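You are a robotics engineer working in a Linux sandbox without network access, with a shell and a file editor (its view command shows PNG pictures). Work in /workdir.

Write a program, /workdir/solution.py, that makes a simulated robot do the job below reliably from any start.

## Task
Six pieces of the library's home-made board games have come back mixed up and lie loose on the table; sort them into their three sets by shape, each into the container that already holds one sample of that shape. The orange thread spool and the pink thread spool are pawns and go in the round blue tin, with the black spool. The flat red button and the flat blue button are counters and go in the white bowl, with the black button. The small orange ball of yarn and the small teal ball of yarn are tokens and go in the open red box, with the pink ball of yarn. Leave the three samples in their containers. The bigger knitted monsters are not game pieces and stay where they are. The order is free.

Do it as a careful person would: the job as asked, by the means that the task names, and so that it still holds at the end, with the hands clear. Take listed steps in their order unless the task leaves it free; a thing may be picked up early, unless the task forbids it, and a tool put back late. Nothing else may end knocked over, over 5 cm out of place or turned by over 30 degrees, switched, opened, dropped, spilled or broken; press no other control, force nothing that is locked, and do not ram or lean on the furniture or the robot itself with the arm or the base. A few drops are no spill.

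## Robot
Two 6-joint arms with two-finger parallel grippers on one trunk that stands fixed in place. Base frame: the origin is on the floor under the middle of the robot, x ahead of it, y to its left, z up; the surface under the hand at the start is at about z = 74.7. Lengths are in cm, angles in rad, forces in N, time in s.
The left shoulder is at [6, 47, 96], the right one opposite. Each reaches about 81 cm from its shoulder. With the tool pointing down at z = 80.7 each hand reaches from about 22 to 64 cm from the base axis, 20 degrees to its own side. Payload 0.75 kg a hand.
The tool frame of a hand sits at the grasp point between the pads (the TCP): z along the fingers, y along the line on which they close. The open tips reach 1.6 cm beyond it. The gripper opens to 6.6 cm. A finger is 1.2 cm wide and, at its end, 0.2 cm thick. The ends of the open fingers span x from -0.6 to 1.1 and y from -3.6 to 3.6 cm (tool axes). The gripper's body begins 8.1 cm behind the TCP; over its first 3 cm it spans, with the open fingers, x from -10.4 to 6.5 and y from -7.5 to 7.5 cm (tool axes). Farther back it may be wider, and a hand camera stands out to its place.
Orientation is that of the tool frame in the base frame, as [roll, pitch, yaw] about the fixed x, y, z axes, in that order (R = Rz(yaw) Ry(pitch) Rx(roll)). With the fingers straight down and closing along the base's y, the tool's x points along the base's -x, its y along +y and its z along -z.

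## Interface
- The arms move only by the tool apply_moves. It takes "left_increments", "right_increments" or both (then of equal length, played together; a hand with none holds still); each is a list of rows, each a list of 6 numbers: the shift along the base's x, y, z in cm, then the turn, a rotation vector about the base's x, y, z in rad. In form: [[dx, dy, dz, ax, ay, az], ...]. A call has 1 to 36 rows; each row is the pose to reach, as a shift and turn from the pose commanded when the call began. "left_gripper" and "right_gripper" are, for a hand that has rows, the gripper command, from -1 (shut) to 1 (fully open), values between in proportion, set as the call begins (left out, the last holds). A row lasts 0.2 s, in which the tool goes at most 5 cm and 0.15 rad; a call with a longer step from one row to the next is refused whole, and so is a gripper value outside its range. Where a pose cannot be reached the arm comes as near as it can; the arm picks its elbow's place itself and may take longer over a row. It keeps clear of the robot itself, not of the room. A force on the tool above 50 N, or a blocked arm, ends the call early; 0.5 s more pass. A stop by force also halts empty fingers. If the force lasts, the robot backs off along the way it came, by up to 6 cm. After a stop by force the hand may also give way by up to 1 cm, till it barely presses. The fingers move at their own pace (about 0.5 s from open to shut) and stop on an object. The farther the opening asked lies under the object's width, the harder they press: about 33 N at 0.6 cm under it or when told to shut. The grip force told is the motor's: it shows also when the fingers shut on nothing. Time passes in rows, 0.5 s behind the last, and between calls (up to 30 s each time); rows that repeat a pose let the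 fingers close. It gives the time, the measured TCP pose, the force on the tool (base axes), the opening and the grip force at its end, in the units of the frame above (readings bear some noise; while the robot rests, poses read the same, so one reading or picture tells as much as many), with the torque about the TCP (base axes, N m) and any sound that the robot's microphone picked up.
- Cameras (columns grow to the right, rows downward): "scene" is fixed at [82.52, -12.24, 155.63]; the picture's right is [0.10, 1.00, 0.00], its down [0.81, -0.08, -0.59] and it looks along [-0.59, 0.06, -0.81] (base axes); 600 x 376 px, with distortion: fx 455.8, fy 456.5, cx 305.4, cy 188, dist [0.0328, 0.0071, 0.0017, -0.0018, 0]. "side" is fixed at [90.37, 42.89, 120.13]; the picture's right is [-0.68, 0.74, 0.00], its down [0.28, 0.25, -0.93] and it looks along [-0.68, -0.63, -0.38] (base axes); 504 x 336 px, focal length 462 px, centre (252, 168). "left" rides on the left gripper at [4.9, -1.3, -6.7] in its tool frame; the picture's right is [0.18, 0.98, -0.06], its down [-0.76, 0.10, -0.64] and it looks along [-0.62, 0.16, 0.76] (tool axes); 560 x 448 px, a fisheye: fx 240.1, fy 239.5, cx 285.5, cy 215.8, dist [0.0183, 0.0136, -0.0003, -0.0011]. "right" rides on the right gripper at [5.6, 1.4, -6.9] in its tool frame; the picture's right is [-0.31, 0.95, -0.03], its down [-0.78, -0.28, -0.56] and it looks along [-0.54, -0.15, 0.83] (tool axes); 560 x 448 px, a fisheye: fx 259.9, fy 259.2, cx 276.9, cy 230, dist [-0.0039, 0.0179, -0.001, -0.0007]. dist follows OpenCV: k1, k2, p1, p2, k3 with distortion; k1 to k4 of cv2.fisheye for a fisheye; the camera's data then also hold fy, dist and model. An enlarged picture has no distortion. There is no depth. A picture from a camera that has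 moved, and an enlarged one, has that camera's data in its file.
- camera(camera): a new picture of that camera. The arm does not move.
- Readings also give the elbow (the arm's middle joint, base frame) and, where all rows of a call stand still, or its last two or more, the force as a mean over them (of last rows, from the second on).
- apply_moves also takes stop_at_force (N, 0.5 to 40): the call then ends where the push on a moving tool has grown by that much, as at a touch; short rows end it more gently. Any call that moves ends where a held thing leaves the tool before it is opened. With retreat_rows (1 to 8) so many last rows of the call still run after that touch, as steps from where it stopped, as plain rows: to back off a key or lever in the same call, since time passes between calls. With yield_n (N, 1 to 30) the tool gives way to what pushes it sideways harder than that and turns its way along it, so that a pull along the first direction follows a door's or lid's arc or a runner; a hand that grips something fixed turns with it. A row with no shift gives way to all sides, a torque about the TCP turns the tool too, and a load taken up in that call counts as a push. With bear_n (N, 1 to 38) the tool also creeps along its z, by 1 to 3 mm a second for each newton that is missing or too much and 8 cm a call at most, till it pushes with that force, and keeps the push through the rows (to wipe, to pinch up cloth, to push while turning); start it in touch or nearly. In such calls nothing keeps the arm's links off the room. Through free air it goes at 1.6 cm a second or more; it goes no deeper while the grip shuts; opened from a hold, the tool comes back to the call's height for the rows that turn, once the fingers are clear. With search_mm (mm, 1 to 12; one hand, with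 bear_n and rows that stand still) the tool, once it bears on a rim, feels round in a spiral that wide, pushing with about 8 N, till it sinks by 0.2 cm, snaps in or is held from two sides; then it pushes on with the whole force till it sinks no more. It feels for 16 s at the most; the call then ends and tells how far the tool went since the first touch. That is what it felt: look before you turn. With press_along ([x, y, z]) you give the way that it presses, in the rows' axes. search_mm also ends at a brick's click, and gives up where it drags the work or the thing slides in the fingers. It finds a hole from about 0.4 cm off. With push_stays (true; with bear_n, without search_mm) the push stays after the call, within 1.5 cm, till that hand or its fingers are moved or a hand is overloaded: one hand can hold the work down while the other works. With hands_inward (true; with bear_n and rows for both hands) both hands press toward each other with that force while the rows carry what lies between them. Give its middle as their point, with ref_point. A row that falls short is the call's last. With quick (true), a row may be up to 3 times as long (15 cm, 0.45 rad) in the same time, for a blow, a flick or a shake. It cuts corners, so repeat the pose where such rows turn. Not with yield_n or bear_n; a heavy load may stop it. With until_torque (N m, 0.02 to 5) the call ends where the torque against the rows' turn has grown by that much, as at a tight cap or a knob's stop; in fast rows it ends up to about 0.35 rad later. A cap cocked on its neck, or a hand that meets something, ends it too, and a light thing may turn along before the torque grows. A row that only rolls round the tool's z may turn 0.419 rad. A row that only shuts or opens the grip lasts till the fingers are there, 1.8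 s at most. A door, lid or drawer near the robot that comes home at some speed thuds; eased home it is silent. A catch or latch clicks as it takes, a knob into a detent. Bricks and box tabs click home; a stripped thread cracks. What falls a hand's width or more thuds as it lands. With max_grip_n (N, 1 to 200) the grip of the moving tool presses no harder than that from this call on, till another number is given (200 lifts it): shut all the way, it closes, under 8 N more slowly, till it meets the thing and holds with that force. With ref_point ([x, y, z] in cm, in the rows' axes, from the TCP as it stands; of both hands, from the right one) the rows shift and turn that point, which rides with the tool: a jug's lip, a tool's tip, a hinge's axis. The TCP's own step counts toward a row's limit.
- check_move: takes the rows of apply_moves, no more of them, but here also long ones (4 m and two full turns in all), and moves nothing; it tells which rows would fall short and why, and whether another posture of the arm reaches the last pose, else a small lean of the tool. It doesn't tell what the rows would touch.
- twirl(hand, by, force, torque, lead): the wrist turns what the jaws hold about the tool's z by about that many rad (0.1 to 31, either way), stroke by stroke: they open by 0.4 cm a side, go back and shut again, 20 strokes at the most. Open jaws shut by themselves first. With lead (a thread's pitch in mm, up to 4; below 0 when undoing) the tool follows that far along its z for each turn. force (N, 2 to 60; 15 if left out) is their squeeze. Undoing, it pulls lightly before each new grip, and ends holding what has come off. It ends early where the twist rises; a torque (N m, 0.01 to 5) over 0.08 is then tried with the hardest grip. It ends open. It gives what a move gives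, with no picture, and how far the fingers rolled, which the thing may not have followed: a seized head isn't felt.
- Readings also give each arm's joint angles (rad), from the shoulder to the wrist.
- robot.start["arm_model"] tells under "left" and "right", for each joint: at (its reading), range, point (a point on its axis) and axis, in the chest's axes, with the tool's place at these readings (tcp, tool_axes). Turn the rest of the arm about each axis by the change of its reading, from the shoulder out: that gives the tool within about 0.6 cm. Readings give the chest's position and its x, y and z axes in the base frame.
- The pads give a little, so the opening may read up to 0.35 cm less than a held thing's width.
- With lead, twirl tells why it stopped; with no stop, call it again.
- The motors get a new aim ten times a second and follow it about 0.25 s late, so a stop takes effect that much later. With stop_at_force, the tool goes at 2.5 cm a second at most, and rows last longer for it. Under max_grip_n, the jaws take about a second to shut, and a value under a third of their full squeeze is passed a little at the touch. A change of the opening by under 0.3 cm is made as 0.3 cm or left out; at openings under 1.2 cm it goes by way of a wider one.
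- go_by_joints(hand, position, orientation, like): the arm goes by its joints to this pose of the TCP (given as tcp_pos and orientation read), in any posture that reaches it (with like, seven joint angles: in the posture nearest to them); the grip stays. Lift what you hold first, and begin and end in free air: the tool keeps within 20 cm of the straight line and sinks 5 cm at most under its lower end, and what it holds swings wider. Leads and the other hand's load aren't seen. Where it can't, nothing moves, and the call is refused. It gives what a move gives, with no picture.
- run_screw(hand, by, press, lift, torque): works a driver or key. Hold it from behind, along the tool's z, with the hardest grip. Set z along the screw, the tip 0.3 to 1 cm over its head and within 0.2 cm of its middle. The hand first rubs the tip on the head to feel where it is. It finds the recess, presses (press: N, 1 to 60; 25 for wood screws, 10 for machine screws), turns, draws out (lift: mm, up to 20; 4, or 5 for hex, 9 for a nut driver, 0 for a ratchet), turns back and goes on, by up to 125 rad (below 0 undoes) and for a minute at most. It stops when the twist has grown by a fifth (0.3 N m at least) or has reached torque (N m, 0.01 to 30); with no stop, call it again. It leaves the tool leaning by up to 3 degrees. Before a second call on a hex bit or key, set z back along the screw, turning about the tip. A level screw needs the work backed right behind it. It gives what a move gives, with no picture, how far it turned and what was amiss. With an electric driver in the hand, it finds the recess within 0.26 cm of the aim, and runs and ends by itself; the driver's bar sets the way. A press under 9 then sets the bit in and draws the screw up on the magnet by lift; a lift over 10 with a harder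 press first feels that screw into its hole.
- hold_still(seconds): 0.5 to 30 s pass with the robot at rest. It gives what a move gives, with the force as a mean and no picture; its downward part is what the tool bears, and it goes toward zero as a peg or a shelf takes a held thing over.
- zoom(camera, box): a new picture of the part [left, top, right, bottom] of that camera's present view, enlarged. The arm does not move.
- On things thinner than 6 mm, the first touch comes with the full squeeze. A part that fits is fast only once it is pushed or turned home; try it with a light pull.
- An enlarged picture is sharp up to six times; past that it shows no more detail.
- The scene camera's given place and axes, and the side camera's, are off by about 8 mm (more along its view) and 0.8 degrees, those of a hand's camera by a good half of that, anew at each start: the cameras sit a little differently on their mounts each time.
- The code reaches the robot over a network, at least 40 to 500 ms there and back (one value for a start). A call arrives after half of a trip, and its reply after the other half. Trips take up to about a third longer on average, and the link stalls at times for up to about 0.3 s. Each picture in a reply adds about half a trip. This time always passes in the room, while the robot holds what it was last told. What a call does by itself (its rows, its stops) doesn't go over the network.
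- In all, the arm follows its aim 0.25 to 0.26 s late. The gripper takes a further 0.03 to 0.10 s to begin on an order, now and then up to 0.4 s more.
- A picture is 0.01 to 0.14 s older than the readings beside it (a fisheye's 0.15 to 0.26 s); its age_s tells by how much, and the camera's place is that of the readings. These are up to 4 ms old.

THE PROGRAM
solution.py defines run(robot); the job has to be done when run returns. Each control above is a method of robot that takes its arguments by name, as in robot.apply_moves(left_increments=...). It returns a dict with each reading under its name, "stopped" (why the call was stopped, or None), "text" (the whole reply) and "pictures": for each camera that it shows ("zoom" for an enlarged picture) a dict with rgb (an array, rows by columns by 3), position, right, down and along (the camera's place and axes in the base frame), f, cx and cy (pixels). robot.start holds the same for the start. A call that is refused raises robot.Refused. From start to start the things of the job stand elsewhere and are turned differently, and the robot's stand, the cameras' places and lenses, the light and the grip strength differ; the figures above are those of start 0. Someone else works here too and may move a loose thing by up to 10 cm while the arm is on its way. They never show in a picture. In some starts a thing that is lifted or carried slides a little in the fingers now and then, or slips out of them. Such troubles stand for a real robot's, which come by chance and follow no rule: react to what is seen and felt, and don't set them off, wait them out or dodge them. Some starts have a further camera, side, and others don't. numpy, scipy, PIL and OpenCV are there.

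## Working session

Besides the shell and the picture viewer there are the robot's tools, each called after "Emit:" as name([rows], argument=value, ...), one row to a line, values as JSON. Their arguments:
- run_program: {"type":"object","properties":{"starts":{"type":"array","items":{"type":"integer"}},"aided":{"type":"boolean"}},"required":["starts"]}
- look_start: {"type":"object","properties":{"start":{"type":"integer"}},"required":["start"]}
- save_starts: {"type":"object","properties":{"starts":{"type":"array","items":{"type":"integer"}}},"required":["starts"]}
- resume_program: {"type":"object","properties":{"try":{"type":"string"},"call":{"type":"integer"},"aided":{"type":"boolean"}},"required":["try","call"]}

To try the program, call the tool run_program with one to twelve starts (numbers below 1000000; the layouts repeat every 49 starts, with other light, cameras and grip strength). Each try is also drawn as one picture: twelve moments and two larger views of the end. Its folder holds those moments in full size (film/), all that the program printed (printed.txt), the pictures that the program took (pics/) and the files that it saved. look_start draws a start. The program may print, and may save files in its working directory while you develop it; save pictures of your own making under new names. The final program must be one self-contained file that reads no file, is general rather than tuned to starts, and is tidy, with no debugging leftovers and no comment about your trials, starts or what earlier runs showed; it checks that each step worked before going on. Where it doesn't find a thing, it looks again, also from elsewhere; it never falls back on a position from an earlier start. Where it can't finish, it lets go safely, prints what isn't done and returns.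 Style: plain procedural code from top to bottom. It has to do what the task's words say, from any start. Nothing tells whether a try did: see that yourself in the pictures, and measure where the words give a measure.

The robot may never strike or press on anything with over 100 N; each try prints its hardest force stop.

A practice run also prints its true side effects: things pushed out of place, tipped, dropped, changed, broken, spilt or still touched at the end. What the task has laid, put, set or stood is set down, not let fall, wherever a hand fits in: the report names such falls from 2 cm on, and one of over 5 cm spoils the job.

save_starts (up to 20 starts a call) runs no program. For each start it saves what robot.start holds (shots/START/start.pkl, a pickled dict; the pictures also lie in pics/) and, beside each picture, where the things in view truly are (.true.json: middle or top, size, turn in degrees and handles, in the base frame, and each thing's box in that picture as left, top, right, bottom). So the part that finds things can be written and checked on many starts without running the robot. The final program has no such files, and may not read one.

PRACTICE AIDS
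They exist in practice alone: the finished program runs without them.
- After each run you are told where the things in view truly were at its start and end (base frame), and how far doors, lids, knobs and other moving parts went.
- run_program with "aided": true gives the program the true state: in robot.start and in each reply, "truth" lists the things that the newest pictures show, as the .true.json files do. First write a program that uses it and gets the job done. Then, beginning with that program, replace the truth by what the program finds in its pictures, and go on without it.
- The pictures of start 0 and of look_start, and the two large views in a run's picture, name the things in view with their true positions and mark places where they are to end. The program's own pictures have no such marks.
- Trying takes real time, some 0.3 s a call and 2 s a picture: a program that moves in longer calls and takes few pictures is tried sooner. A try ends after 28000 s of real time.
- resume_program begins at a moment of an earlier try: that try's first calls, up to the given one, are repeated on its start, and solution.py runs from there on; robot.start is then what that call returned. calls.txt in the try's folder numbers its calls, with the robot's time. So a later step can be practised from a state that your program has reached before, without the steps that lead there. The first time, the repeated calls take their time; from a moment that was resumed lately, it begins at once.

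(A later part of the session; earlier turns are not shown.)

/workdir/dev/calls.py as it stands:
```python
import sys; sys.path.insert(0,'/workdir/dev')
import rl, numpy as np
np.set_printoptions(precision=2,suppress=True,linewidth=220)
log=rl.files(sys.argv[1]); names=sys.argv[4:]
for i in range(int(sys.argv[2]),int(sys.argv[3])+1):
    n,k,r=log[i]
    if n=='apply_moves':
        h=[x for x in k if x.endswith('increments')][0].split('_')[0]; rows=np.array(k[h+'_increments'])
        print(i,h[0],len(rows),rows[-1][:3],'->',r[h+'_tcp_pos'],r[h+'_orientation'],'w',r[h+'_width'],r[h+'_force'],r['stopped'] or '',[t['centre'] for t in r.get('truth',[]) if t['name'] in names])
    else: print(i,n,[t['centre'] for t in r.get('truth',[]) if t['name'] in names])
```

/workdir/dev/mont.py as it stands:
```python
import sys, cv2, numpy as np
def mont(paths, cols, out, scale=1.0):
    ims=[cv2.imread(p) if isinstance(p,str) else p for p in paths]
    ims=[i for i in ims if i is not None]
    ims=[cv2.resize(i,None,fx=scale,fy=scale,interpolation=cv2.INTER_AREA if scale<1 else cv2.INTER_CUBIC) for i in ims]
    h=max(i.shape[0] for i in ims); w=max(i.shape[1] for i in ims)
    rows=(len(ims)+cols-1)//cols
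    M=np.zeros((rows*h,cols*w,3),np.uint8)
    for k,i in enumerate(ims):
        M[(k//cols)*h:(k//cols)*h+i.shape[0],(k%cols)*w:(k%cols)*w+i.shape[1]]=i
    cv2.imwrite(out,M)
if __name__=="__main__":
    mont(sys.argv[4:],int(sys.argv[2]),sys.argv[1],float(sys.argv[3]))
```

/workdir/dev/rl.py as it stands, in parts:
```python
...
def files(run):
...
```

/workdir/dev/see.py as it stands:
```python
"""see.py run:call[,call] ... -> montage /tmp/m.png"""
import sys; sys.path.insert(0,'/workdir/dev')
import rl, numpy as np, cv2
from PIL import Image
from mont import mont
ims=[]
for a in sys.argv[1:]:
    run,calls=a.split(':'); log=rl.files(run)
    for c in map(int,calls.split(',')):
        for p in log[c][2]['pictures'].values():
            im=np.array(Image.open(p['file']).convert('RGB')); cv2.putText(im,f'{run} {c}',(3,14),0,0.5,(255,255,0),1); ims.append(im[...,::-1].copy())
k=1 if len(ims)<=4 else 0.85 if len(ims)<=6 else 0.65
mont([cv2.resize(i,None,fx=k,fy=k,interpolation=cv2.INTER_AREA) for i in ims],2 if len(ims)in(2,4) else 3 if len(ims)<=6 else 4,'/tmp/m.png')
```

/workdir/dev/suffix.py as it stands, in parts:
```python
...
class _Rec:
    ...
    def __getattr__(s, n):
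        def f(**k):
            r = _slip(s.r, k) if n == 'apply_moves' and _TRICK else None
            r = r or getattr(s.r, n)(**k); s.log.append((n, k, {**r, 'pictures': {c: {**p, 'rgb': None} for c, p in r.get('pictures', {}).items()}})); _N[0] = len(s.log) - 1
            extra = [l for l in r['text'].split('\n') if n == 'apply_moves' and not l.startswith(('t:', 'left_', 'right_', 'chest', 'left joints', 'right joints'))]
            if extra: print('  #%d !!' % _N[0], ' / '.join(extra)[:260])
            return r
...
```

```bash
cd /workdir && for r in 011_start65 011_start51 011_start53; do echo == $r; grep -E "!!|transfer|pick|search|False|sorted|slipped|Trace|Error" runs/$r/printed.txt | cut -c1-150; done
```

```text
== 011_start65
  #52 pick True width 2.48 at [30.22 25.27 76.54]
  #67 pick True width 2.35 at [35.48 -0.46 76.24]
  #69 !! right hand out of reach, approached as far as the arm can: row 6 (row 6: joint 2 at its end (1 is at the shoulder); short by 0.3 cm and 0.087
  #70 !! right hand out of reach, approached as far as the arm can: row 1 (row 1: joint 2 at its end (1 is at the shoulder); short by 0.9 cm and 0.035
  #70 settle False 2 miss [0.36 0.3  3.14] [ 4.76 -5.69 -1.37]
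  #71 !! stops so far: 1, the hardest at 50 N
  #72 !! right hand out of reach, approached as far as the arm can: row 2 (row 2: joint 2 at its end (1 is at the shoulder); short by 1.2 cm and 0.0 r
#72 transfer t=123 left orange spool[29.85 25.23 76.11] 1.00 -> tin
  #73 !! stops so far: 1, the hardest at 50 N
  #74 !! stops so far: 1, the hardest at 50 N
  #75 !! stops so far: 1, the hardest at 50 N
  #76 !! stops so far: 1, the hardest at 50 N
  #77 pick False width 5.28 at [30.28 24.92 83.38]
#77 transfer t=133 left orange spool[31.05 25.34 75.48] LYING 0.00 0.92 -> tin
  #78 !! left hand out of reach, approached as far as the arm can: row 10 (row 10: joint 4, 6 at its end (1 is at the shoulder); short by 0.4 cm and 0
  #79 !! left hand out of reach, approached as far as the arm can: row 1 (row 1: joint 4, 6 at its end (1 is at the shoulder); short by 0.2 cm and 0.1
  #80 has_moved False orange ball [31.69 25.36 75.48] 0.85 None
  #80 note_pieces False
#80 search_piece orange spool [31.05 25.34 75.48]
  #81 !! left hand out of reach, approached as far as the arm can: row 3 (row 3: the arm can't take that pose from this posture; short by 0.7 cm and 0
  #82 !! left hand out of reach, approached as far as the arm can: row 1 (row 1: the arm can't take that pose from this posture; short by 2.6 cm and 0
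  #83 !! left hand out of reach, approached as far as the arm can: row 1 (row 1: the arm can't take that pose from this posture; short by 0.8 cm and 0
  #84 has_moved False orange ball [31.52 25.31 75.48] 0.85 None
  #84 note_pieces False
  #85 !! left hand out of reach, approached as far as the arm can: row 4 (row 4: the arm can't take that pose from this posture; short by 0.3 cm and 0
  #86 !! left hand out of reach, approached as far as the arm can: row 1 (row 1: the arm can't take that pose from this posture; short by 0.2 cm and 0
  #87 has_moved False orange ball [31.6  25.41 75.48] 0.84 None
  #87 note_pieces False
  #88 !! left hand out of reach, approached as far as the arm can: row 1 (row 1: the arm can't take that pose from this posture; short by 0.1 cm and 0
  #89 !! left hand out of reach, approached as far as the arm can: row 1 (row 1: the arm can't take that pose from this posture; short by 1.3 cm and 0
  #90 has_moved False orange ball [31.62 25.32 75.48] 0.91 None
  #90 note_pieces False
  #91 !! left hand out of reach, approached as far as the arm can: row 1 (row 1: the arm can't take that pose from this posture; short by 0.1 cm and 0
  #92 !! left hand out of reach, approached as far as the arm can: row 1 (row 1: the arm can't take that pose from this posture; short by 1.5 cm and 0
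  #93 has_moved False orange ball [31.58 25.42 75.48] 0.88 None
  #93 note_pieces False
  #94 !! stops so far: 1, the hardest at 50 N
  #95 !! stops so far: 1, the hardest at 50 N
  #96 search_piece True
  #96 pick False width 6.58 at [18.26 25.84 90.63]
#96 transfer t=153 left orange spool[31.13 25.36 75.48] LYING 0.00 0.91 -> tin
  #97 !! stops so far: 1, the hardest at 50 N
  #98 !! stops so far: 1, the hardest at 50 N
  #100 !! stops so far: 1, the hardest at 50 N
  #102 !! stops so far: 1, the hardest at 50 N
  #103 !! stops so far: 1, the hardest at 50 N
  #103 pick True width 3.92 at [30.92 25.25 74.85]
  #104 !! stops so far: 1, the hardest at 50 N
  #105 !! stops so far: 1, the hardest at 50 N
  #106 !! stops so far: 1, the hardest at 50 N
  #108 !! stops so far: 1, the hardest at 50 N
  #109 !! stops so far: 1, the hardest at 50 N
  #110 !! stops so far: 1, the hardest at 50 N
  #111 !! stops so far: 1, the hardest at 50 N
  #112 !! stops so far: 1, the hardest at 50 N
  #113 !! stops so far: 1, the hardest at 50 N
  #114 !! stops so far: 1, the hardest at 50 N
  #115 note_pieces False
#115 search_piece orange spool [45.48 20.41 75.78]
  #116 !! stops so far: 1, the hardest at 50 N
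  #117 !! stops so far: 1, the hardest at 50 N
  #118 has_moved False orange ball [45.79 21.03 75.78] 0.57 None
  #118 note_pieces False
  #119 !! stops so far: 1, the hardest at 50 N
  #120 !! stops so far: 1, the hardest at 50 N
  #121 has_moved False orange ball [45.73 21.35 75.78] 0.73 None
  #121 note_pieces False
  #122 !! stops so far: 1, the hardest at 50 N
  #123 !! stops so far: 1, the hardest at 50 N
  #124 has_moved False orange ball [45.09 20.99 75.78] 0.61 None
  #124 note_pieces False
  #125 !! stops so far: 1, the hardest at 50 N
  #126 !! stops so far: 1, the hardest at 50 N
  #127 note_pieces False
  #128 !! stops so far: 1, the hardest at 50 N
  #129 !! stops so far: 1, the hardest at 50 N
  #130 has_moved False orange ball [44.78 21.05 75.78] 0.67 None
  #130 note_pieces False
  #131 !! stops so far: 1, the hardest at 50 N
  #132 !! stops so far: 1, the hardest at 50 N
  #133 has_moved False pink spool [36.74  0.82 75.48] 0.85 0.6981317007977318
  #133 search_piece True
#133 transfer t=205 left pink spool[34.83 -0.53 75.98] 0.99 -> tin
  #134 !! stops so far: 1, the hardest at 50 N
  #135 !! stops so far: 1, the hardest at 50 N
  #136 pick False width 5.30 at [34.7  -0.83 82.81]
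#136 transfer t=209 left pink spool[36.65  0.76 75.48] LYING 0.52 0.85 -> tin
  #137 !! stops so far: 1, the hardest at 50 N
  #138 !! stops so far: 1, the hardest at 50 N
  #140 !! stops so far: 1, the hardest at 50 N
  #142 !! stops so far: 1, the hardest at 50 N
  #143 !! stops so far: 1, the hardest at 50 N
  #144 !! stops so far: 1, the hardest at 50 N
  #144 pick True width 3.98 at [36.79  0.35 74.78]
  #145 !! stops so far: 1, the hardest at 50 N
  #146 !! stops so far: 1, the hardest at 50 N
  #147 !! stops so far: 1, the hardest at 50 N
  #149 !! stops so far: 1, the hardest at 50 N
  #150 !! stops so far: 1, the hardest at 50 N
  #151 !! stops so far: 1, the hardest at 50 N
  #152 !! stops so far: 1, the hardest at 50 N
  #153 !! stops so far: 1, the hardest at 50 N
  #154 !! stops so far: 1, the hardest at 50 N
  #155 !! stops so far: 1, the hardest at 50 N
  #156 has_moved False pink spool [41.78 34.75 75.48] 0.70 0.17453292519943295
  #156 has_moved False orange spool [44.68 23.25 76.58] 0.52 None
  #156 note_pieces False
#156 search_piece pink spool [44.55 26.71 75.78]
  #157 !! stops so far: 1, the hardest at 50 N
  #158 !! stops so far: 1, the hardest at 50 N
  #159 search_piece True
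#159 transfer t=244 right orange ball[37.87 -6.86 75.48] 0.95 -> box
  #160 !! stops so far: 1, the hardest at 50 N
  #161 !! stops so far: 1, the hardest at 50 N
  #162 !! stops so far: 1, the hardest at 50 N
  #163 !! stops so far: 1, the hardest at 50 N
  #165 !! stops so far: 1, the hardest at 50 N
  #166 !! stops so far: 1, the hardest at 50 N
  #168 !! stops so far: 1, the hardest at 50 N
  #169 !! stops so far: 1, the hardest at 50 N
  #170 !! stops so far: 1, the hardest at 50 N
  #171 !! stops so far: 1, the hardest at 50 N
  #171 pick True width 1.52 at [37.96 -6.98 74.6 ]
  #172 !! stops so far: 1, the hardest at 50 N
  #173 !! stops so far: 1, the hardest at 50 N
  #174 !! stops so far: 1, the hardest at 50 N
  #176 !! stops so far: 1, the hardest at 50 N
  #177 !! stops so far: 1, the hardest at 50 N
  #178 !! stops so far: 1, the hardest at 50 N
  #179 !! stops so far: 1, the hardest at 50 N
  #180 !! stops so far: 1, the hardest at 50 N
  #181 !! stops so far: 1, the hardest at 50 N
  #182 !! stops so far: 1, the hardest at 50 N
#183 transfer t=282 right teal ball[37.63  9.4  75.48] 0.97 -> box
  #184 !! stops so far: 1, the hardest at 50 N
  #185 !! stops so far: 1, the hardest at 50 N
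  #187 !! stops so far: 1, the hardest at 50 N
  #189 !! stops so far: 1, the hardest at 50 N
  #190 !! stops so far: 1, the hardest at 50 N
  #191 !! stops so far: 1, the hardest at 50 N
  #191 pick True width 1.50 at [38.03  9.57 74.54]
  #192 !! stops so far: 1, the hardest at 50 N
  #193 !! stops so far: 1, the hardest at 50 N
  #194 !! stops so far: 1, the hardest at 50 N
  #196 !! stops so far: 1, the hardest at 50 N
  #197 !! stops so far: 1, the hardest at 50 N
  #198 !! stops so far: 1, the hardest at 50 N
  #200 !! stops so far: 1, the hardest at 50 N
  #201 !! stops so far: 1, the hardest at 50 N
  #203 !! stops so far: 1, the hardest at 50 N
  #204 !! stops so far: 1, the hardest at 50 N
  #205 !! stops so far: 1, the hardest at 50 N
  #206 !! stops so far: 1, the hardest at 50 N
  #207 !! stops so far: 1, the hardest at 50 N
  #208 !! stops so far: 1, the hardest at 50 N
  #209 !! stops so far: 1, the hardest at 50 N
  #210 !! stops so far: 1, the hardest at 50 N
  #211 !! stops so far: 1, the hardest at 50 N
  #212 !! stops so far: 1, the hardest at 50 N
#213 transfer t=327 right red button[ 31.1  -15.8   74.21] 0.86 -> bowl
  #214 !! stops so far: 1, the hardest at 50 N
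  #215 !! stops so far: 1, the hardest at 50 N
  #217 !! stops so far: 1, the hardest at 50 N
  #219 !! stops so far: 1, the hardest at 50 N
  #221 !! stops so far: 1, the hardest at 50 N
  #222 !! stops so far: 1, the hardest at 50 N
  #223 !! stops so far: 1, the hardest at 50 N
  #224 !! stops so far: 1, the hardest at 50 N
  #225 !! stops so far: 1, the hardest at 50 N
  #226 !! stops so far: 1, the hardest at 50 N
  #227 !! stops so far: 1, the hardest at 50 N
  #228 !! stops so far: 1, the hardest at 50 N
  #229 !! stops so far: 1, the hardest at 50 N
  #230 !! stops so far: 1, the hardest at 50 N
  #231 !! stops so far: 1, the hardest at 50 N
  #232 !! stops so far: 1, the hardest at 50 N
  #232 pick True width 2.05 at [ 30.42 -15.82  74.25]
  #233 !! stops so far: 1, the hardest at 50 N
  #234 !! stops so far: 1, the hardest at 50 N
  #235 !! stops so far: 1, the hardest at 50 N
  #237 !! stops so far: 1, the hardest at 50 N
  #238 !! stops so far: 1, the hardest at 50 N
  #239 !! stops so far: 1, the hardest at 50 N
  #240 !! stops so far: 1, the hardest at 50 N
  #241 !! stops so far: 1, the hardest at 50 N
  #242 !! stops so far: 1, the hardest at 50 N
  #243 !! stops so far: 1, the hardest at 50 N
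  #244 !! stops so far: 1, the hardest at 50 N
  #245 !! stops so far: 1, the hardest at 50 N
#246 transfer t=373 left blue button[28.59  9.22 74.21] 0.89 -> bowl
  #247 !! stops so far: 1, the hardest at 50 N
  #248 !! stops so far: 1, the hardest at 50 N
  #249 !! stops so far: 1, the hardest at 50 N
  #250 !! stops so far: 1, the hardest at 50 N
  #251 !! stops so far: 1, the hardest at 50 N
  #253 !! stops so far: 1, the hardest at 50 N
  #254 !! stops so far: 1, the hardest at 50 N
  #256 !! stops so far: 1, the hardest at 50 N
  #258 !! stops so far: 1, the hardest at 50 N
  #259 !! stops so far: 1, the hardest at 50 N
  #260 !! stops so far: 1, the hardest at 50 N
  #261 !! stops so far: 1, the hardest at 50 N
  #262 !! stops so far: 1, the hardest at 50 N
  #263 !! stops so far: 1, the hardest at 50 N
  #264 !! stops so far: 1, the hardest at 50 N
  #264 pick True width 2.05 at [28.79  9.45 74.2 ]
  #265 !! stops so far: 1, the hardest at 50 N
  #266 !! stops so far: 1, the hardest at 50 N
  #267 !! stops so far: 1, the hardest at 50 N
  #269 !! stops so far: 1, the hardest at 50 N
  #270 !! stops so far: 1, the hardest at 50 N
  #271 !! stops so far: 1, the hardest at 50 N
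  #272 !! stops so far: 1, the hardest at 50 N
  #273 !! stops so far: 1, the hardest at 50 N
  #274 !! stops so far: 1, the hardest at 50 N
  #275 !! stops so far: 1, the hardest at 50 N
  #276 !! stops so far: 1, the hardest at 50 N
  #278 !! stops so far: 1, the hardest at 50 N
  #279 !! stops so far: 1, the hardest at 50 N
All six pieces are sorted.
== 011_start51
  #54 pick True width 2.52 at [37.27  6.11 76.67]
  #65 has_moved False orange spool [39.99  5.47 75.92] 0.91 1.9198621771937623
  #71 pick True width 2.50 at [38.95 -0.63 76.7 ]
  #73 !! right hand out of reach, approached as far as the arm can: row 6 (row 6: joint 2 at its end (1 is at the shoulder); short by 0.3 cm and 0.105
  #74 !! right hand out of reach, approached as far as the arm can: row 1 (row 1: joint 2 at its end (1 is at the shoulder); short by 1.1 cm and 0.07 
  #75 !! right hand out of reach, approached as far as the arm can: row 1 (row 1: joint 2 at its end (1 is at the shoulder); short by 1.0 cm and 0.07 
  #75 settle False 3 miss [0.   0.   1.78] [ 5.93 -4.5   1.38]
  #77 !! right hand out of reach, approached as far as the arm can: row 2 (row 2: joint 2 at its end (1 is at the shoulder); short by 1.5 cm and 0.0 r
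#77 transfer t=128 left orange spool[37.45  6.77 76.47] 0.98 -> tin
  #82 has_moved False pink spool [38.83 -0.09 75.92] 0.87 1.3962634015954636
  #82 has_moved False orange ball [43.07  7.59 75.92] 0.73 None
  #82 note_pieces False
#82 search_piece orange spool [37.45  6.77 76.47]
  #85 has_moved False pink spool [38.91  0.01 75.92] 0.87 1.3962634015954636
  #85 has_moved False orange ball [43.13  8.   75.92] 0.82 None
  #85 note_pieces False
  #88 has_moved False pink spool [38.86 -0.02 75.92] 0.89 1.3962634015954636
  #88 search_piece True
  #88 pick False width 6.60 at [35.9   8.16 91.8 ]
#88 transfer t=146 left orange spool[42.98  8.24 75.92] LYING 1.92 0.89 -> tin
  #95 pick True width 4.03 at [43.24  8.41 74.8 ]
  #107 has_moved False orange ball [55.32  7.43 76.22] 0.79 None
  #107 has_moved False blue button [46.83  3.77 74.64] 0.76 None
  #107 has_moved False orange spool [60.41  2.34 75.92] 0.72 0.6981317007977318
  #107 note_pieces False
#107 search_piece orange spool [54.97  7.62 76.22]
  #110 has_moved False orange ball [55.12  7.59 76.22] 0.81 None
  #110 note_pieces False
  #113 has_moved False orange ball [55.42  7.65 76.22] 0.82 None
  #113 note_pieces False
  #116 has_moved False orange ball [54.82  7.49 76.22] 0.81 None
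  #116 note_pieces False
  #119 has_moved False orange ball [55.25  7.08 76.22] 0.67 None
  #119 note_pieces False
  #122 has_moved False pink spool [38.89  0.02 75.92] 0.88 1.3962634015954636
  #122 has_moved False orange ball [55.77  7.51 76.22] 0.80 None
  #122 note_pieces False
  #127 has_moved False orange ball [55.95  7.68 76.22] 0.72 None
  #127 note_pieces False
  #132 has_moved False orange ball [55.12  7.85 76.22] 0.89 None
  #132 note_pieces False
  #135 has_moved False orange ball [55.38  7.04 76.22] 0.66 None
  #135 note_pieces False
  #138 has_moved False pink spool [38.88 -0.05 75.92] 0.86 1.3962634015954636
  #138 note_pieces False
  #143 has_moved False pink spool [38.98  0.14 75.92] 0.88 1.3962634015954636
  #143 note_pieces False
  #146 note_pieces False
  #149 note_pieces False
  #152 note_pieces False
  #152 search_piece False
#152 transfer t=247 left pink spool[38.72 -1.03 76.57] 0.92 -> tin
  #157 pick False width 5.33 at [38.48 -1.4  83.45]
#157 transfer t=258 right orange ball[ 39.31 -21.48  75.92] 0.99 -> box
  #167 pick True width 1.77 at [ 39.37 -21.26  75.16]
#179 transfer t=295 right teal ball[38.53 -8.44 75.92] 1.00 -> box
  #186 pick True width 1.51 at [38.44 -8.37 74.92]
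#198 transfer t=329 right red button[ 33.84 -31.17  74.64] 0.96 -> bowl
  #211 pick True width 2.05 at [ 33.43 -31.24  74.57]
#224 transfer t=364 right blue button[37.11  3.37 74.64] 0.95 -> bowl
  #238 pick True width 2.05 at [37.02  3.81 74.51]
#251 transfer t=399 left pink spool[39.08 -0.3  75.92] LYING 1.57 0.80 -> tin
  #260 pick True width 4.29 at [38.96 -0.04 74.92]
  #262 !! left hand out of reach, approached as far as the arm can: row 15 (row 15: the arm is stretched; short by 0.6 cm and 0.035 rad)
  #274 has_moved False orange ball [54.79  7.53 76.22] 0.61 None
All six pieces are sorted.
== 011_start53
  #30 pick True width 2.20 at [ 57.23 -35.09  78.36]
  #44 pick True width 2.15 at [ 38.98 -58.54  78.18]
#49 transfer t=85 right orange spool[ 56.57 -34.65  77.93] 0.94 -> tin
  #52 pick False width 5.34 at [ 57.53 -34.59  85.56]
#52 transfer t=91 right orange spool[ 57.81 -35.    77.23] LYING 2.97 0.90 -> tin
  #59 pick True width 4.29 at [ 57.7  -35.06  76.44]
  #71 note_pieces False
#71 search_piece orange spool [ 66.5  -52.5   77.53]
  #74 has_moved False orange ball [ 66.62 -52.71  77.53] 0.68 None
  #74 note_pieces False
  #77 has_moved False blue button [ 60.8  -44.72  75.96] 0.60 None
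  #77 has_moved False orange spool [ 66.9  -51.4   77.98] 0.56 None
  #77 note_pieces False
  #80 has_moved False orange ball [ 66.66 -52.81  77.53] 0.68 None
  #80 note_pieces False
  #83 has_moved False orange ball [ 66.65 -52.91  77.53] 0.70 None
  #83 note_pieces False
  #86 has_moved False pink spool [ 73.14 -53.43  77.23] 0.65 0.0
  #86 note_pieces False
  #89 has_moved False orange ball [ 66.71 -52.43  77.53] 0.63 None
  #89 note_pieces False
  #92 note_pieces False
  #95 has_moved False orange spool [ 66.77 -51.64  78.43] 0.54 None
  #95 note_pieces False
  #98 note_pieces False
  #101 has_moved False pink spool [ 38.55 -58.31  77.23] 0.89 2.0943951023931953
  #101 note_pieces False
  #104 note_pieces False
  #107 has_moved False orange ball [ 49.59 -92.97  77.23] 0.80 None
  #107 note_pieces False
  #110 note_pieces False
  #113 note_pieces False
  #113 search_piece False
#113 transfer t=186 right pink spool[ 38.58 -57.48  77.78] 0.94 -> tin
  #116 pick False width 5.30 at [ 38.97 -57.82  85.7 ]
#116 transfer t=194 right pink spool[ 38.86 -58.41  77.23] LYING 1.92 0.89 -> tin
  #124 pick True width 4.31 at [ 38.64 -58.6   76.53]
#136 transfer t=226 right orange ball[ 41.59 -65.67  77.23] 0.96 -> box
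  #141 has_moved False orange spool [ 41.94 -65.38  77.88] 0.73 None
  #141 note_pieces False
#141 search_piece orange ball [ 41.59 -65.67  77.23]
  #145 search_piece True
  #145 pick False width 6.59 at [ 38.37 -66.51  92.43]
#145 transfer t=241 right orange ball[ 41.69 -65.61  77.23] 0.98 -> box
  #152 pick True width 1.46 at [ 41.75 -65.68  76.36]
  #164 has_moved False orange spool [ 49.98 -92.89  78.33] 0.63 None
  #164 has_moved False orange spool [ 48.75 -93.67  78.33] 0.50 None
  #164 has_moved False orange spool [ 47.62 -94.81  77.93] 0.46 None
#164 transfer t=275 right teal ball[ 47.76 -60.65  77.23] 0.98 -> box
  #171 pick True width 1.58 at [ 47.53 -60.61  76.29]
#184 transfer t=313 right red button[ 27.61 -73.6   75.96] 0.93 -> bowl
  #197 pick True width 2.07 at [ 27.52 -73.58  75.85]
#209 transfer t=350 right blue button[ 47.73 -52.18  75.96] 1.00 -> bowl
  #223 pick True width 2.05 at [ 47.55 -52.28  75.81]
All six pieces are sorted.
```

```bash
cd /workdir && sed -n '14,400p' runs/011_start52/printed.txt | cut -c1-130 | grep -v "note_pieces False"
```

```text
  #65 note_pieces pink spool[38.72 -8.48 76.17] 0.94
  #68 settle True 3 miss [-0.07 -0.13 -0.14] [-0.01  0.09  0.03]
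  #69 pick True width 2.50 at [39.04 -8.53 76.39]
TOPPLED pink spool
#74 transfer t=158 left orange spool[30.77 24.21 76.22] 0.99 -> tin
   grasp [31.1  24.22 76.65] yaw 0.02 lean 0.48 w 5.3 gap 3.00
   release [50.12 23.07 77.35] yaw 0.00 lean 0.48 w 3.9 gap 1.30 drop 0.3
  #80 has_moved True orange spool [32.7  24.21 75.62] 0.90 0.0
  #80 note_pieces orange spool[32.7  24.21 75.62] LYING 0.00 0.90
  #80 pick False width 5.28 at [31.   24.11 83.08]
#80 transfer t=171 left pink spool[38.51 -8.51 76.17] 0.99 -> tin
   grasp [38.79 -8.67 76.55] yaw -0.53 lean 0.48 w 5.3 gap 1.75
   release [50.12 23.07 77.3 ] yaw 0.00 lean 0.48 w 3.9 gap 1.30 drop 0.3
  #83 has_moved True pink spool [40.01 -8.22 75.62] 0.84 0.17453292519943295
  #83 note_pieces pink spool[40.01 -8.22 75.62] LYING 0.17 0.84
  #83 pick False width 5.28 at [38.9  -8.87 84.99]
#83 transfer t=177 right orange ball[30.5   5.9  75.62] 1.00 -> box
   grasp [30.54  5.98 74.88] yaw 1.14 lean 0.12 w 5.6 gap 3.00
   release [ 52.42 -11.76  76.19] yaw 0.08 lean 0.24 w 3.9 gap 1.01 drop 1.1
  #88 note_pieces orange ball[30.53  5.91 75.62] 0.98
  #91 note_pieces orange ball[30.55  5.9  75.62] 0.97
  #93 pick True width 1.37 at [30.53  5.77 74.6 ]
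  #97 locate_container box True [ 48.8  -12.03  74.17] size 6.08 yaw 0.10 score 0.40
  #104 set_down True [ 52.22 -11.76  76.19] yaw 0.08 lean 0.24 w 3.9 gap 1.01 drop 1.1
  #106 has_moved True orange ball [ 55.87 -10.09  75.62] 0.90 None
  #106 note_pieces orange ball[ 55.87 -10.09  75.62] 0.90
#106 transfer t=231 right red button[ 35.1  -13.26  74.35] 0.94 -> bowl
   grasp [ 35.1  -13.26  74.25] yaw 0.60 lean 0.00 w 4.6 gap 1.96
   release [49.43  5.2  76.14] yaw 0.79 lean 0.48 w 3.2 gap 0.63 drop 0.3
  #109 note_pieces red button[ 35.14 -13.11  74.35] 0.96
  #111 note_pieces red button[ 35.17 -13.11  74.35] 0.99
  #114 note_pieces red button[ 35.16 -13.13  74.35] 1.00
  #120 touch_down True h 0.08 F [-6.2, -8.4, 7.3]
  #121 pick True width 2.04 at [ 35.18 -13.2   74.26]
  #125 locate_container bowl True [49.25  5.17 74.17] size 5.36 yaw 0.00 score 0.44
  #132 set_down True [49.28  5.2  76.14] yaw 0.79 lean 0.48 w 3.2 gap 0.63 drop 0.3
  #134 note_pieces red button[49.69  5.61 75.1 ] 0.96
#134 transfer t=280 left blue button[31.46 11.43 74.35] 0.93 -> bowl
   grasp [31.46 11.43 74.25] yaw -1.59 lean 0.00 w 4.6 gap 2.81
   release [49.27  5.15 76.25] yaw -0.79 lean 0.24 w 3.2 gap 1.35 drop 0.3
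  #139 note_pieces blue button[31.44 11.41 74.35] 0.87
  #142 note_pieces blue button[31.44 11.41 74.35] 0.95
  #144 note_pieces blue button[31.47 11.39 74.35] 0.98
  #151 touch_down True h 0.18 F [-5.6, 5.2, 4.6]
  #152 pick True width 2.06 at [31.25 11.47 74.33]
  #156 locate_container bowl True [49.25  5.17 74.17] size 5.36 yaw 0.00 score 0.57
  #162 set_down True [49.27  5.15 76.25] yaw -0.79 lean 0.24 w 3.2 gap 1.35 drop 0.3
  #164 note_pieces blue button[49.61  4.93 75.1 ] 1.00
#164 transfer t=337 left teal ball[33.52 16.79 75.62] 0.96 -> [36.4  -0.28 74.17]
   grasp [33.52 16.79 74.87] yaw -2.11 lean 0.00 w 5.6 gap 2.14
   release [36.4  -0.28 75.17] yaw -1.05 lean 0.00 w 5.2 gap 3.00 drop 0.3
  #167 has_moved False orange ball [32.08 24.24 75.62] 0.64 None
  #167 note_pieces teal ball[33.52 16.79 75.62] 1.00
  #169 has_moved False orange ball [31.91 24.15 75.62] 0.63 None
  #169 note_pieces teal ball[33.53 16.79 75.62] 0.98
  #171 pick True width 1.56 at [33.31 16.79 74.75]
  #181 set_down True [36.4  -0.28 75.17] yaw -1.05 lean 0.00 w 5.2 gap 3.00 drop 0.3
  #183 note_pieces teal ball[36.29 -0.23 75.62] 0.98
#183 transfer t=375 right teal ball[36.29 -0.23 75.62] 0.98 -> box
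   grasp [36.29 -0.23 74.87] yaw 1.38 lean 0.00 w 5.6 gap 2.88
   release [ 52.21 -11.69  76.19] yaw 0.10 lean 0.24 w 3.9 gap 1.09 drop 1.1
  #189 note_pieces teal ball[36.32 -0.26 75.62] 0.98
  #192 note_pieces teal ball[36.34 -0.24 75.62] 0.98
  #194 pick True width 1.54 at [36.11 -0.48 74.67]
  #198 locate_container box True [ 50.45 -12.18  74.17] size 6.08 yaw 0.06 score 0.42
  #201 locate_container box True [ 51.5  -11.93  74.17] size 6.08 yaw 0.06 score 0.54
  #207 settle True 3 miss [-0.06 -0.05 -0.25] [ 0.07  0.06 -0.17]
  #210 set_down True [51.29 -8.51 76.19] yaw 1.63 lean 0.24 w 3.9 gap 1.09 drop 1.1
  #212 note_pieces teal ball[51.18 -8.33 75.82] 0.96
#212 transfer t=440 left orange spool[32.7  24.21 75.62] LYING 0.00 0.90 -> tin
   grasp [32.7  23.89 75.  ] yaw -1.57 lean 0.48 w 5.3 gap 0.67
   release [49.12 23.07 76.8 ] yaw 0.00 lean 0.48 w 5.3 gap 1.40 drop 1.5
  #217 has_moved False orange ball [32.65 24.31 75.62] 0.76 None
#217 search_piece orange spool [32.7  24.21 75.62]
  #220 has_moved False orange ball [32.82 24.24 75.62] 0.83 None
  #223 note_pieces orange spool[32.62 24.21 75.62] LYING 0.00 0.89
  #223 search_piece True
  #223 pick False width 6.60 at [31.22 24.37 91.33]
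#223 transfer t=466 left orange spool[32.62 24.21 75.62] LYING 0.00 0.89 -> tin
   grasp [32.62 23.88 75.  ] yaw -1.57 lean 0.48 w 5.3 gap 0.75
   release [49.12 23.07 76.8 ] yaw 0.00 lean 0.48 w 5.3 gap 1.41 drop 1.5
  #226 note_pieces orange spool[32.58 24.22 75.62] LYING 0.00 0.82
  #228 has_moved False orange ball [32.68 24.44 75.62] 0.70 None
#228 search_piece orange spool [32.62 24.21 75.62]
  #232 has_moved False orange ball [32.84 24.22 75.62] 0.83 None
  #235 note_pieces orange spool[32.61 24.23 75.62] LYING 0.00 0.88
  #235 search_piece True
  #235 pick False width 6.60 at [31.09 24.44 91.23]
#235 transfer t=490 left orange spool[32.61 24.23 75.62] LYING 0.00 0.88 -> tin
   grasp [32.61 23.91 75.  ] yaw -1.57 lean 0.48 w 5.3 gap 0.76
   release [49.12 23.07 76.8 ] yaw 0.00 lean 0.48 w 5.3 gap 1.41 drop 1.5
  #238 note_pieces orange spool[32.58 24.18 75.62] LYING 0.00 0.84
  #240 has_moved False orange ball [32.64 24.42 75.62] 0.73 None
#240 search_piece orange spool [32.61 24.23 75.62]
  #244 has_moved False orange ball [32.86 24.25 75.62] 0.85 None
  #247 note_pieces orange spool[32.63 24.22 75.62] LYING 0.00 0.89
  #247 search_piece True
  #247 pick False width 6.60 at [31.09 24.29 91.32]
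#247 transfer t=514 left orange spool[32.63 24.22 75.62] LYING 0.00 0.89 -> tin
   grasp [32.63 23.9  75.  ] yaw -1.57 lean 0.48 w 5.3 gap 0.73
   release [49.12 23.07 76.8 ] yaw 0.00 lean 0.48 w 5.3 gap 1.41 drop 1.5
  #250 note_pieces orange spool[32.59 24.22 75.62] LYING 0.00 0.84
  #252 has_moved False orange ball [32.68 24.4  75.62] 0.71 None
#252 search_piece orange spool [32.63 24.22 75.62]
  #256 has_moved False orange ball [32.82 24.23 75.62] 0.83 None
  #259 has_moved False orange ball [32.9  24.22 75.62] 0.83 None
  #262 has_moved False orange ball [32.35 24.9  75.62] 0.72 None
  #265 has_moved False orange ball [32.94 24.31 75.62] 0.84 None
  #268 note_pieces orange spool[32.72 24.25 75.62] LYING 0.00 0.88
  #268 search_piece True
  #268 pick False width 6.60 at [20.17 24.71 90.93]
#268 transfer t=554 left orange spool[32.72 24.25 75.62] LYING 0.00 0.88 -> tin
   grasp [32.72 23.93 75.  ] yaw -1.57 lean 0.48 w 5.3 gap 0.65
   release [49.12 23.07 76.8 ] yaw 0.00 lean 0.48 w 5.3 gap 1.40 drop 1.5
  #271 note_pieces orange spool[32.54 24.23 75.62] LYING 0.00 0.80
  #273 has_moved False orange ball [32.65 24.42 75.62] 0.73 None
#273 search_piece orange spool [32.72 24.25 75.62]
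  #277 has_moved False orange ball [32.83 24.25 75.62] 0.83 None
  #280 note_pieces orange spool[32.62 24.22 75.62] LYING 0.00 0.89
  #280 search_piece True
  #280 pick False width 6.60 at [31.24 24.39 91.44]
#280 transfer t=577 left orange spool[32.62 24.22 75.62] LYING 0.00 0.89 -> tin
   grasp [32.62 23.9  75.  ] yaw -1.57 lean 0.48 w 5.3 gap 0.75
   release [49.12 23.07 76.8 ] yaw 0.00 lean 0.48 w 5.3 gap 1.41 drop 1.5
  #283 note_pieces orange spool[32.58 24.23 75.62] LYING 0.00 0.82
  #285 has_moved False orange ball [32.68 24.41 75.62] 0.72 None
#285 search_piece orange spool [32.62 24.22 75.62]
  #289 has_moved False orange ball [32.83 24.23 75.62] 0.84 None
  #292 note_pieces orange spool[32.59 24.21 75.62] LYING 0.00 0.88
  #292 search_piece True
  #292 pick False width 6.60 at [31.09 24.38 91.34]
#292 transfer t=601 left orange spool[32.59 24.21 75.62] LYING 0.00 0.88 -> tin
   grasp [32.59 23.88 75.  ] yaw -1.57 lean 0.48 w 5.3 gap 0.77
   release [49.12 23.07 76.8 ] yaw 0.00 lean 0.48 w 5.3 gap 1.41 drop 1.5
  #295 note_pieces orange spool[32.55 24.23 75.62] LYING 0.00 0.84
  #297 has_moved False orange ball [32.67 24.41 75.62] 0.72 None
#297 search_piece orange spool [32.59 24.21 75.62]
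  #301 has_moved False orange ball [32.83 24.25 75.62] 0.83 None
  #304 note_pieces orange spool[32.59 24.21 75.62] LYING 0.00 0.88
  #304 search_piece True
  #304 pick False width 6.60 at [31.16 24.32 91.17]
#304 transfer t=625 left orange spool[32.59 24.21 75.62] LYING 0.00 0.88 -> tin
   grasp [32.59 23.89 75.  ] yaw -1.57 lean 0.48 w 5.3 gap 0.77
   release [49.12 23.07 76.8 ] yaw 0.00 lean 0.48 w 5.3 gap 1.41 drop 1.5
  #307 note_pieces orange spool[32.57 24.21 75.62] LYING 0.00 0.82
  #309 has_moved False orange ball [32.65 24.46 75.62] 0.72 None
#309 search_piece orange spool [32.59 24.21 75.62]
  #313 note_pieces orange spool[32.61 24.24 75.62] LYING 0.00 0.88
  #313 search_piece True
  #313 pick False width 6.60 at [32.07 25.52 90.91]
#313 transfer t=644 left orange spool[32.61 24.24 75.62] LYING 0.00 0.88 -> tin
   grasp [32.61 23.92 75.  ] yaw -1.57 lean 0.48 w 5.3 gap 0.75
   release [49.12 23.07 76.8 ] yaw 0.00 lean 0.48 w 5.3 gap 1.41 drop 1.5
  #316 note_pieces orange spool[32.56 24.23 75.62] LYING 0.00 0.82
  #318 note_pieces orange spool[32.57 24.34 75.62] LYING 0.00 0.82
  #320 pick True width 3.96 at [32.56 24.02 75.03]
  #324 locate_container tin True [45.8  22.92 74.17] size 7.28 yaw 0.00 score 0.52
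  #330 set_down True [49.12 22.92 76.8 ] yaw 0.00 lean 0.48 w 5.3 gap 1.41 drop 1.5
#332 search_piece orange spool [48.8  22.92 75.92]
  #335 has_moved False orange ball [48.57 22.55 75.92] 0.63 None
  #338 has_moved False orange ball [48.55 22.82 75.92] 0.67 None
  #341 has_moved False orange ball [48.4  22.57 75.92] 0.81 None
  #344 has_moved False orange ball [48.58 22.17 75.92] 0.58 None
  #359 has_moved False orange ball [48.57 22.21 75.92] 0.59 None
  #376 search_piece False
The orange spool was set down, but no picture confirms where it lies.
#376 transfer t=763 left pink spool[39.94 -8.13 75.62] LYING 0.35 0.87 -> tin
   grasp [40.05 -8.43 75.  ] yaw -1.22 lean 0.48 w 5.3 gap 0.01
   release [43.27 20.39 76.4 ] yaw -2.36 lean 0.48 w 5.3 gap 1.09 drop 1.1
  #381 note_pieces pink spool[39.95 -8.27 75.62] LYING 0.17 0.89
  #384 note_pieces pink spool[39.95 -8.31 75.62] LYING 0.17 0.90
  #387 pick True width 4.03 at [40.04 -8.64 74.91]
  #391 locate_container tin True [45.8  22.92 74.17] size 7.28 yaw 0.00 score 0.52
  #394 settle True 3 miss [-0.12  0.03  0.11] [ 0.1  -0.12 -0.02]
  #402 touch_down True h 0.91 F [0.7, -0.7, 7.0]
  #405 set_down True [43.1  20.22 75.6 ] yaw -2.36 lean 0.48 w 5.3 gap 0.83 drop 0.3
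  #407 note_pieces pink spool[42.87 20.36 75.92] LYING 2.27 0.76
All six pieces are sorted.
cpu 66
                                                                                                                                  
```

```bash
cd /workdir && sed -i "s/'right joints'))\]/'right joints', 'stops so far'))]/" dev/suffix.py; head -13 runs/011_start52/printed.txt | cut -c1-150 | head -8; python3 dev/calls.py 011_start52 93 106 "gift box"; python3 dev/see.py 011_start52:97,106; python3 - <<'E'
import pickle
log=pickle.load(open('/workdir/runs/011_start52/log.pkl','rb'))
print([t for t in log[97][2]['truth'] if t['name']=='gift box'])
E
```

```text
#0 survey None
  #44 locate_container box True [ 49.   -12.03  74.17] size 6.08 yaw 0.08 score 0.78
  #44 locate_container tin True [45.8  23.07 74.17] size 7.28 yaw 0.00 score 0.75
  #44 locate_container bowl True [49.4   5.17 74.17] size 5.36 yaw 0.00 score 0.62
  #44 survey table 74.17
   right q [ 1.19  0.55 -0.02 -4.24  0.15 -0.49] t [0.2  0.69 0.41] mount [-0.02  0.19 -0.53]
   left q [ 0.3   0.12  0.04  0.04 -0.    2.63] t [0.34 0.42 0.26] mount [ 0.31  0.09 -0.08]
   pink spool[38.51 -8.51 76.17] 0.99; orange ball[30.5   5.9  75.62] 1.00; blue button[31.45 11.38 74.35] 0.87; red button[ 35.11 -13.27  74.35] 0.94
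93 r 7 [0. 0. 0.] -> [30.47, 5.53, 76.45] [3.072, 0.122, -2.071] w 1.37 [-7.0, -14.7, 3.1]  [[51.4, -12.0, 78.7]]
94 r 3 [-0.   -0.    4.28] -> [30.03, 4.72, 77.95] [3.071, 0.072, -2.067] w 1.37 [-1.6, -3.4, -8.5]  [[51.4, -12.0, 78.7]]
95 r 15 [ 22.14 -16.85  11.59] -> [52.68, -11.04, 92.22] [3.107, 0.234, -3.124] w 1.37 [-3.1, -3.1, 1.8]  [[51.4, -12.0, 78.7]]
96 r 5 [-0.61 -1.25 -4.92] -> [51.95, -12.43, 85.98] [3.089, 0.189, -3.119] w 1.37 [17.2, 14.5, 1.1]  [[51.4, -12.0, 78.7]]
97 camera [[51.4, -12.0, 78.7]]
98 r 2 [ 0.01  0.15 -1.  ] -> [51.87, -12.42, 84.7] [3.077, 0.201, -3.12] w 1.37 [19.4, 15.3, -2.4]  [[51.4, -12.0, 78.7]]
99 r 3 [ 0.12  0.11 -2.77] -> [52.34, -12.13, 83.91] [3.049, 0.237, -3.133] w 1.37 [5.7, 3.9, 5.2]  [[51.4, -12.0, 78.7]]
100 r 3 [-0.3  -0.24 -1.97] -> [51.83, -12.54, 81.74] [3.075, 0.21, -3.137] w 1.37 [-15.2, -12.1, 1.8]  [[51.4, -12.0, 78.7]]
101 r 4 [ 0.21  0.19 -3.88] -> [51.93, -12.41, 77.95] [3.08, 0.206, -3.131] w 1.37 [-14.7, -11.7, 6.4]  [[51.4, -12.0, 78.7]]
102 r 4 [0. 0. 0.] -> [51.84, -12.47, 77.63] [3.084, 0.202, -3.131] w 3.86 [-15.8, -12.6, 4.5]  [[51.5, -12.3, 78.7]]
103 r 5 [0.26 0.09 3.23] -> [51.58, -12.65, 78.25] [3.105, 0.173, -3.128] w 3.86 [-3.1, -1.9, -9.5]  [[51.5, -12.3, 78.7]]
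104 r 9 [0.48 0.32 9.23] -> [52.49, -12.02, 87.43] [3.075, 0.211, -3.138] w 3.86 [-2.1, -0.7, -10.1]  [[51.5, -12.3, 78.7]]
105 r 4 [0. 0. 0.] -> [52.55, -12.04, 87.6] [3.077, 0.211, -3.138] w 6.55 [-3.0, -2.2, -8.3]  [[51.5, -12.3, 78.7]]
106 camera [[51.5, -12.3, 78.7]]
[{'name': 'gift box', 'centre': [51.4, -12.0, 78.7], 'size': [12.5, 12.5, 9.3], 'yaw': -87.0, 'tilt': 0, 'foot_top_z': [74.1, 83.3]}]
```

View /tmp/m.png

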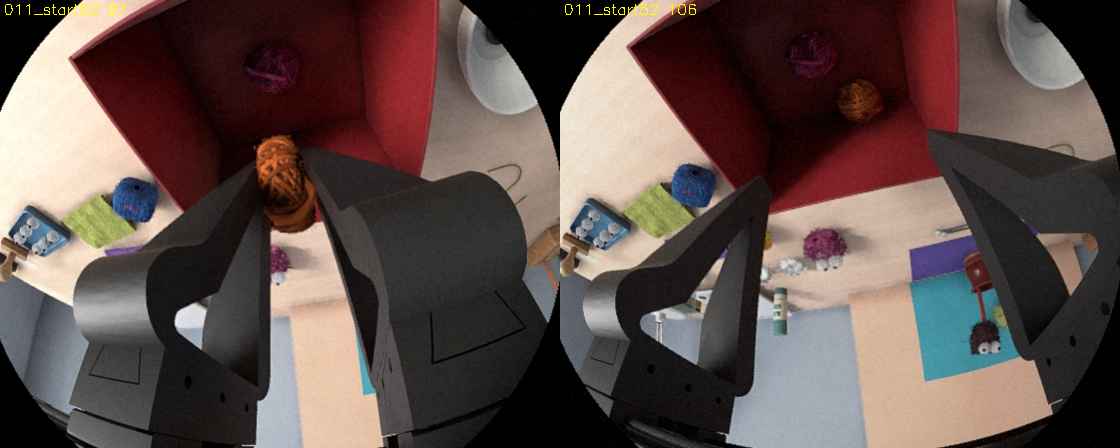

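```bash
cd /workdir && python3 dev/calls.py 011_start52 68 74 "gift box"; cat > dev/t_box.py <<'E'
import sys,glob,os; sys.path.insert(0,'/workdir/dev')
import rl, sol as S, numpy as np, cv2
np.set_printoptions(precision=2,suppress=True,linewidth=220)
T={'box':'gift box','tin':'biscuit tin','bowl':'bead bowl'}
for d in sorted(sum([glob.glob('/workdir/runs/%s*'%a) for a in sys.argv[2:]],[])):
    run=os.path.basename(d)
    if not os.path.exists(d+'/snap.pkl'): continue
    txt=open(d+'/printed.txt').read().split('\n'); log=rl.files(run); first={}; out=[]
    for l in txt:
        if 'locate_container' in l:
            w=l.split(); c=int(w[0][1:]); k=w[2]
            if k!=sys.argv[1]: continue
            if w[3]=='False': out.append('%d:F'%c); continue
            p=np.array(l.split('[')[1].split(']')[0].split(),float)
            t=[t['centre'] for t in log[c][2]['truth'] if t['name']==T[k]] or [t['centre'] for t in log[0][2]['truth'] if t['name']==T[k]]
            e=(p-t[0])[:2]
            if k not in first: first[k]=e; continue
            out.append('%d:%s %s'%(c,e-first[k],w[-1]))
    print(run,'; '.join(out))
E
python3 dev/t_box.py box 008 009 010 011
```

```text
68 r 2 [0.11 0.15 0.16] -> [38.57, -9.73, 77.76] [3.087, 0.449, -3.016] w 5.3 [-5.7, -7.7, 5.7]  [[48.8, -12.1, 78.7]]
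69 r 7 [0. 0. 0.] -> [38.65, -9.73, 77.74] [3.087, 0.449, -3.019] w 2.5 [-8.2, -10.9, 4.5]  [[48.8, -12.1, 78.7]]
70 r 2 [ 0.  -0.   2.5] -> [38.21, -10.32, 78.15] [3.121, 0.419, -3.005] w 2.5 [-1.2, -2.5, -9.2]  [[48.8, -12.1, 78.7]]
71 r 7 [ 1.44  0.95 -0.01] -> [39.97, -8.62, 80.12] [3.073, -0.361, -3.0] w 2.5 [-21.1, -18.5, 2.3]  [[50.9, -12.0, 78.7]]
72 r 2 [-0.41  0.26 -1.28] -> [39.67, -8.49, 78.76] [3.073, -0.391, -2.944] w 2.5 [-21.2, -20.1, 3.4]  [[51.4, -11.9, 78.7]]
73 r 4 [0. 0. 0.] -> [39.68, -8.46, 78.78] [3.072, -0.391, -2.939] w 4.99 [-20.7, -19.4, 3.1]  [[51.4, -12.0, 78.7]]
74 r 4 [ 0. -0.  7.] -> [39.43, -8.77, 83.46] [3.096, -0.426, -2.944] w 4.99 [-3.0, -3.9, -8.6]  [[51.4, -12.0, 78.7]]
008_start3 108:[-0.15  0.  ] 0.54; 223:[-0.15 -0.05] 0.53
008_start4 89:[-0.15  0.  ] 0.57; 108:[-0.3  0. ] 0.59
008_start5 108:[0. 0.] 0.60; 130:[-0.15  0.15] 0.57
008_start6 110:[-0.15  0.15] 0.57; 172:[-0.05  0.15] 0.56
008_start7 114:[-0.15  0.  ] 0.53; 153:[-0.15  0.1 ] 0.59
008_start8 85:[0.   0.25] 0.58; 107:[-0.15  0.15] 0.57
009_start10 125:[0. 0.] 0.62; 200:[0.  1.3] 0.54; 204:[0.  0.1] 0.62; 207:[0.  0.1] 0.65
009_start11 90:[0.   0.15] 0.58; 109:[0.   0.15] 0.58
009_start12 118:[-0.25  0.15] 0.61; 137:[-0.25  0.15] 0.60
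009_start14 131:[1.45 0.  ] 0.51; 134:[0. 0.] 0.57; 137:[-0.15  0.15] 0.56; 159:[ 0.  -0.3] 0.50
009_start15 87:[0.   0.15] 0.64; 108:[0.  0.3] 0.67
009_start17 110:[-0.05  0.  ] 0.52; 182:[-0.2 -0.1] 0.38
009_start18 122:[0.   0.15] 0.61; 142:[0.   0.15] 0.61
009_start19 111:[1.25 0.15] 0.50; 114:[0.05 0.15] 0.54; 117:[0.05 0.15] 0.53; 137:[0.05 0.6 ] 0.49
009_start9 112:[-0.15  0.15] 0.55; 133:[-0.15  0.15] 0.57
010_start49 128:[0.   0.15] 0.64; 167:[0. 0.] 0.61
010_start50 152:[0. 0.] 0.59; 189:[0.  0.1] 0.59
010_start62 168:[0. 0.] 0.58; 262:[ 0.   -0.95] 0.51
010_start65 137:[0. 0.] 0.54; 178:[-0.15  0.  ] 0.53; 181:[-0.15  0.  ] 0.58
011_start51 171:[0. 0.] 0.62; 190:[0.   0.25] 0.62
011_start52 97:[-2.8 -0.1] 0.40; 198:[-1.25  0.05] 0.42; 201:[-0.2  0.3] 0.54
011_start53 156:[0.   0.15] 0.55; 175:[-0.15  0.  ] 0.54
011_start65 175:[-0.05  0.15] 0.49; 195:[-0.3  1.6] 0.40; 199:[-0.3   0.25] 0.57; 202:[-0.15  0.25] 0.55
```

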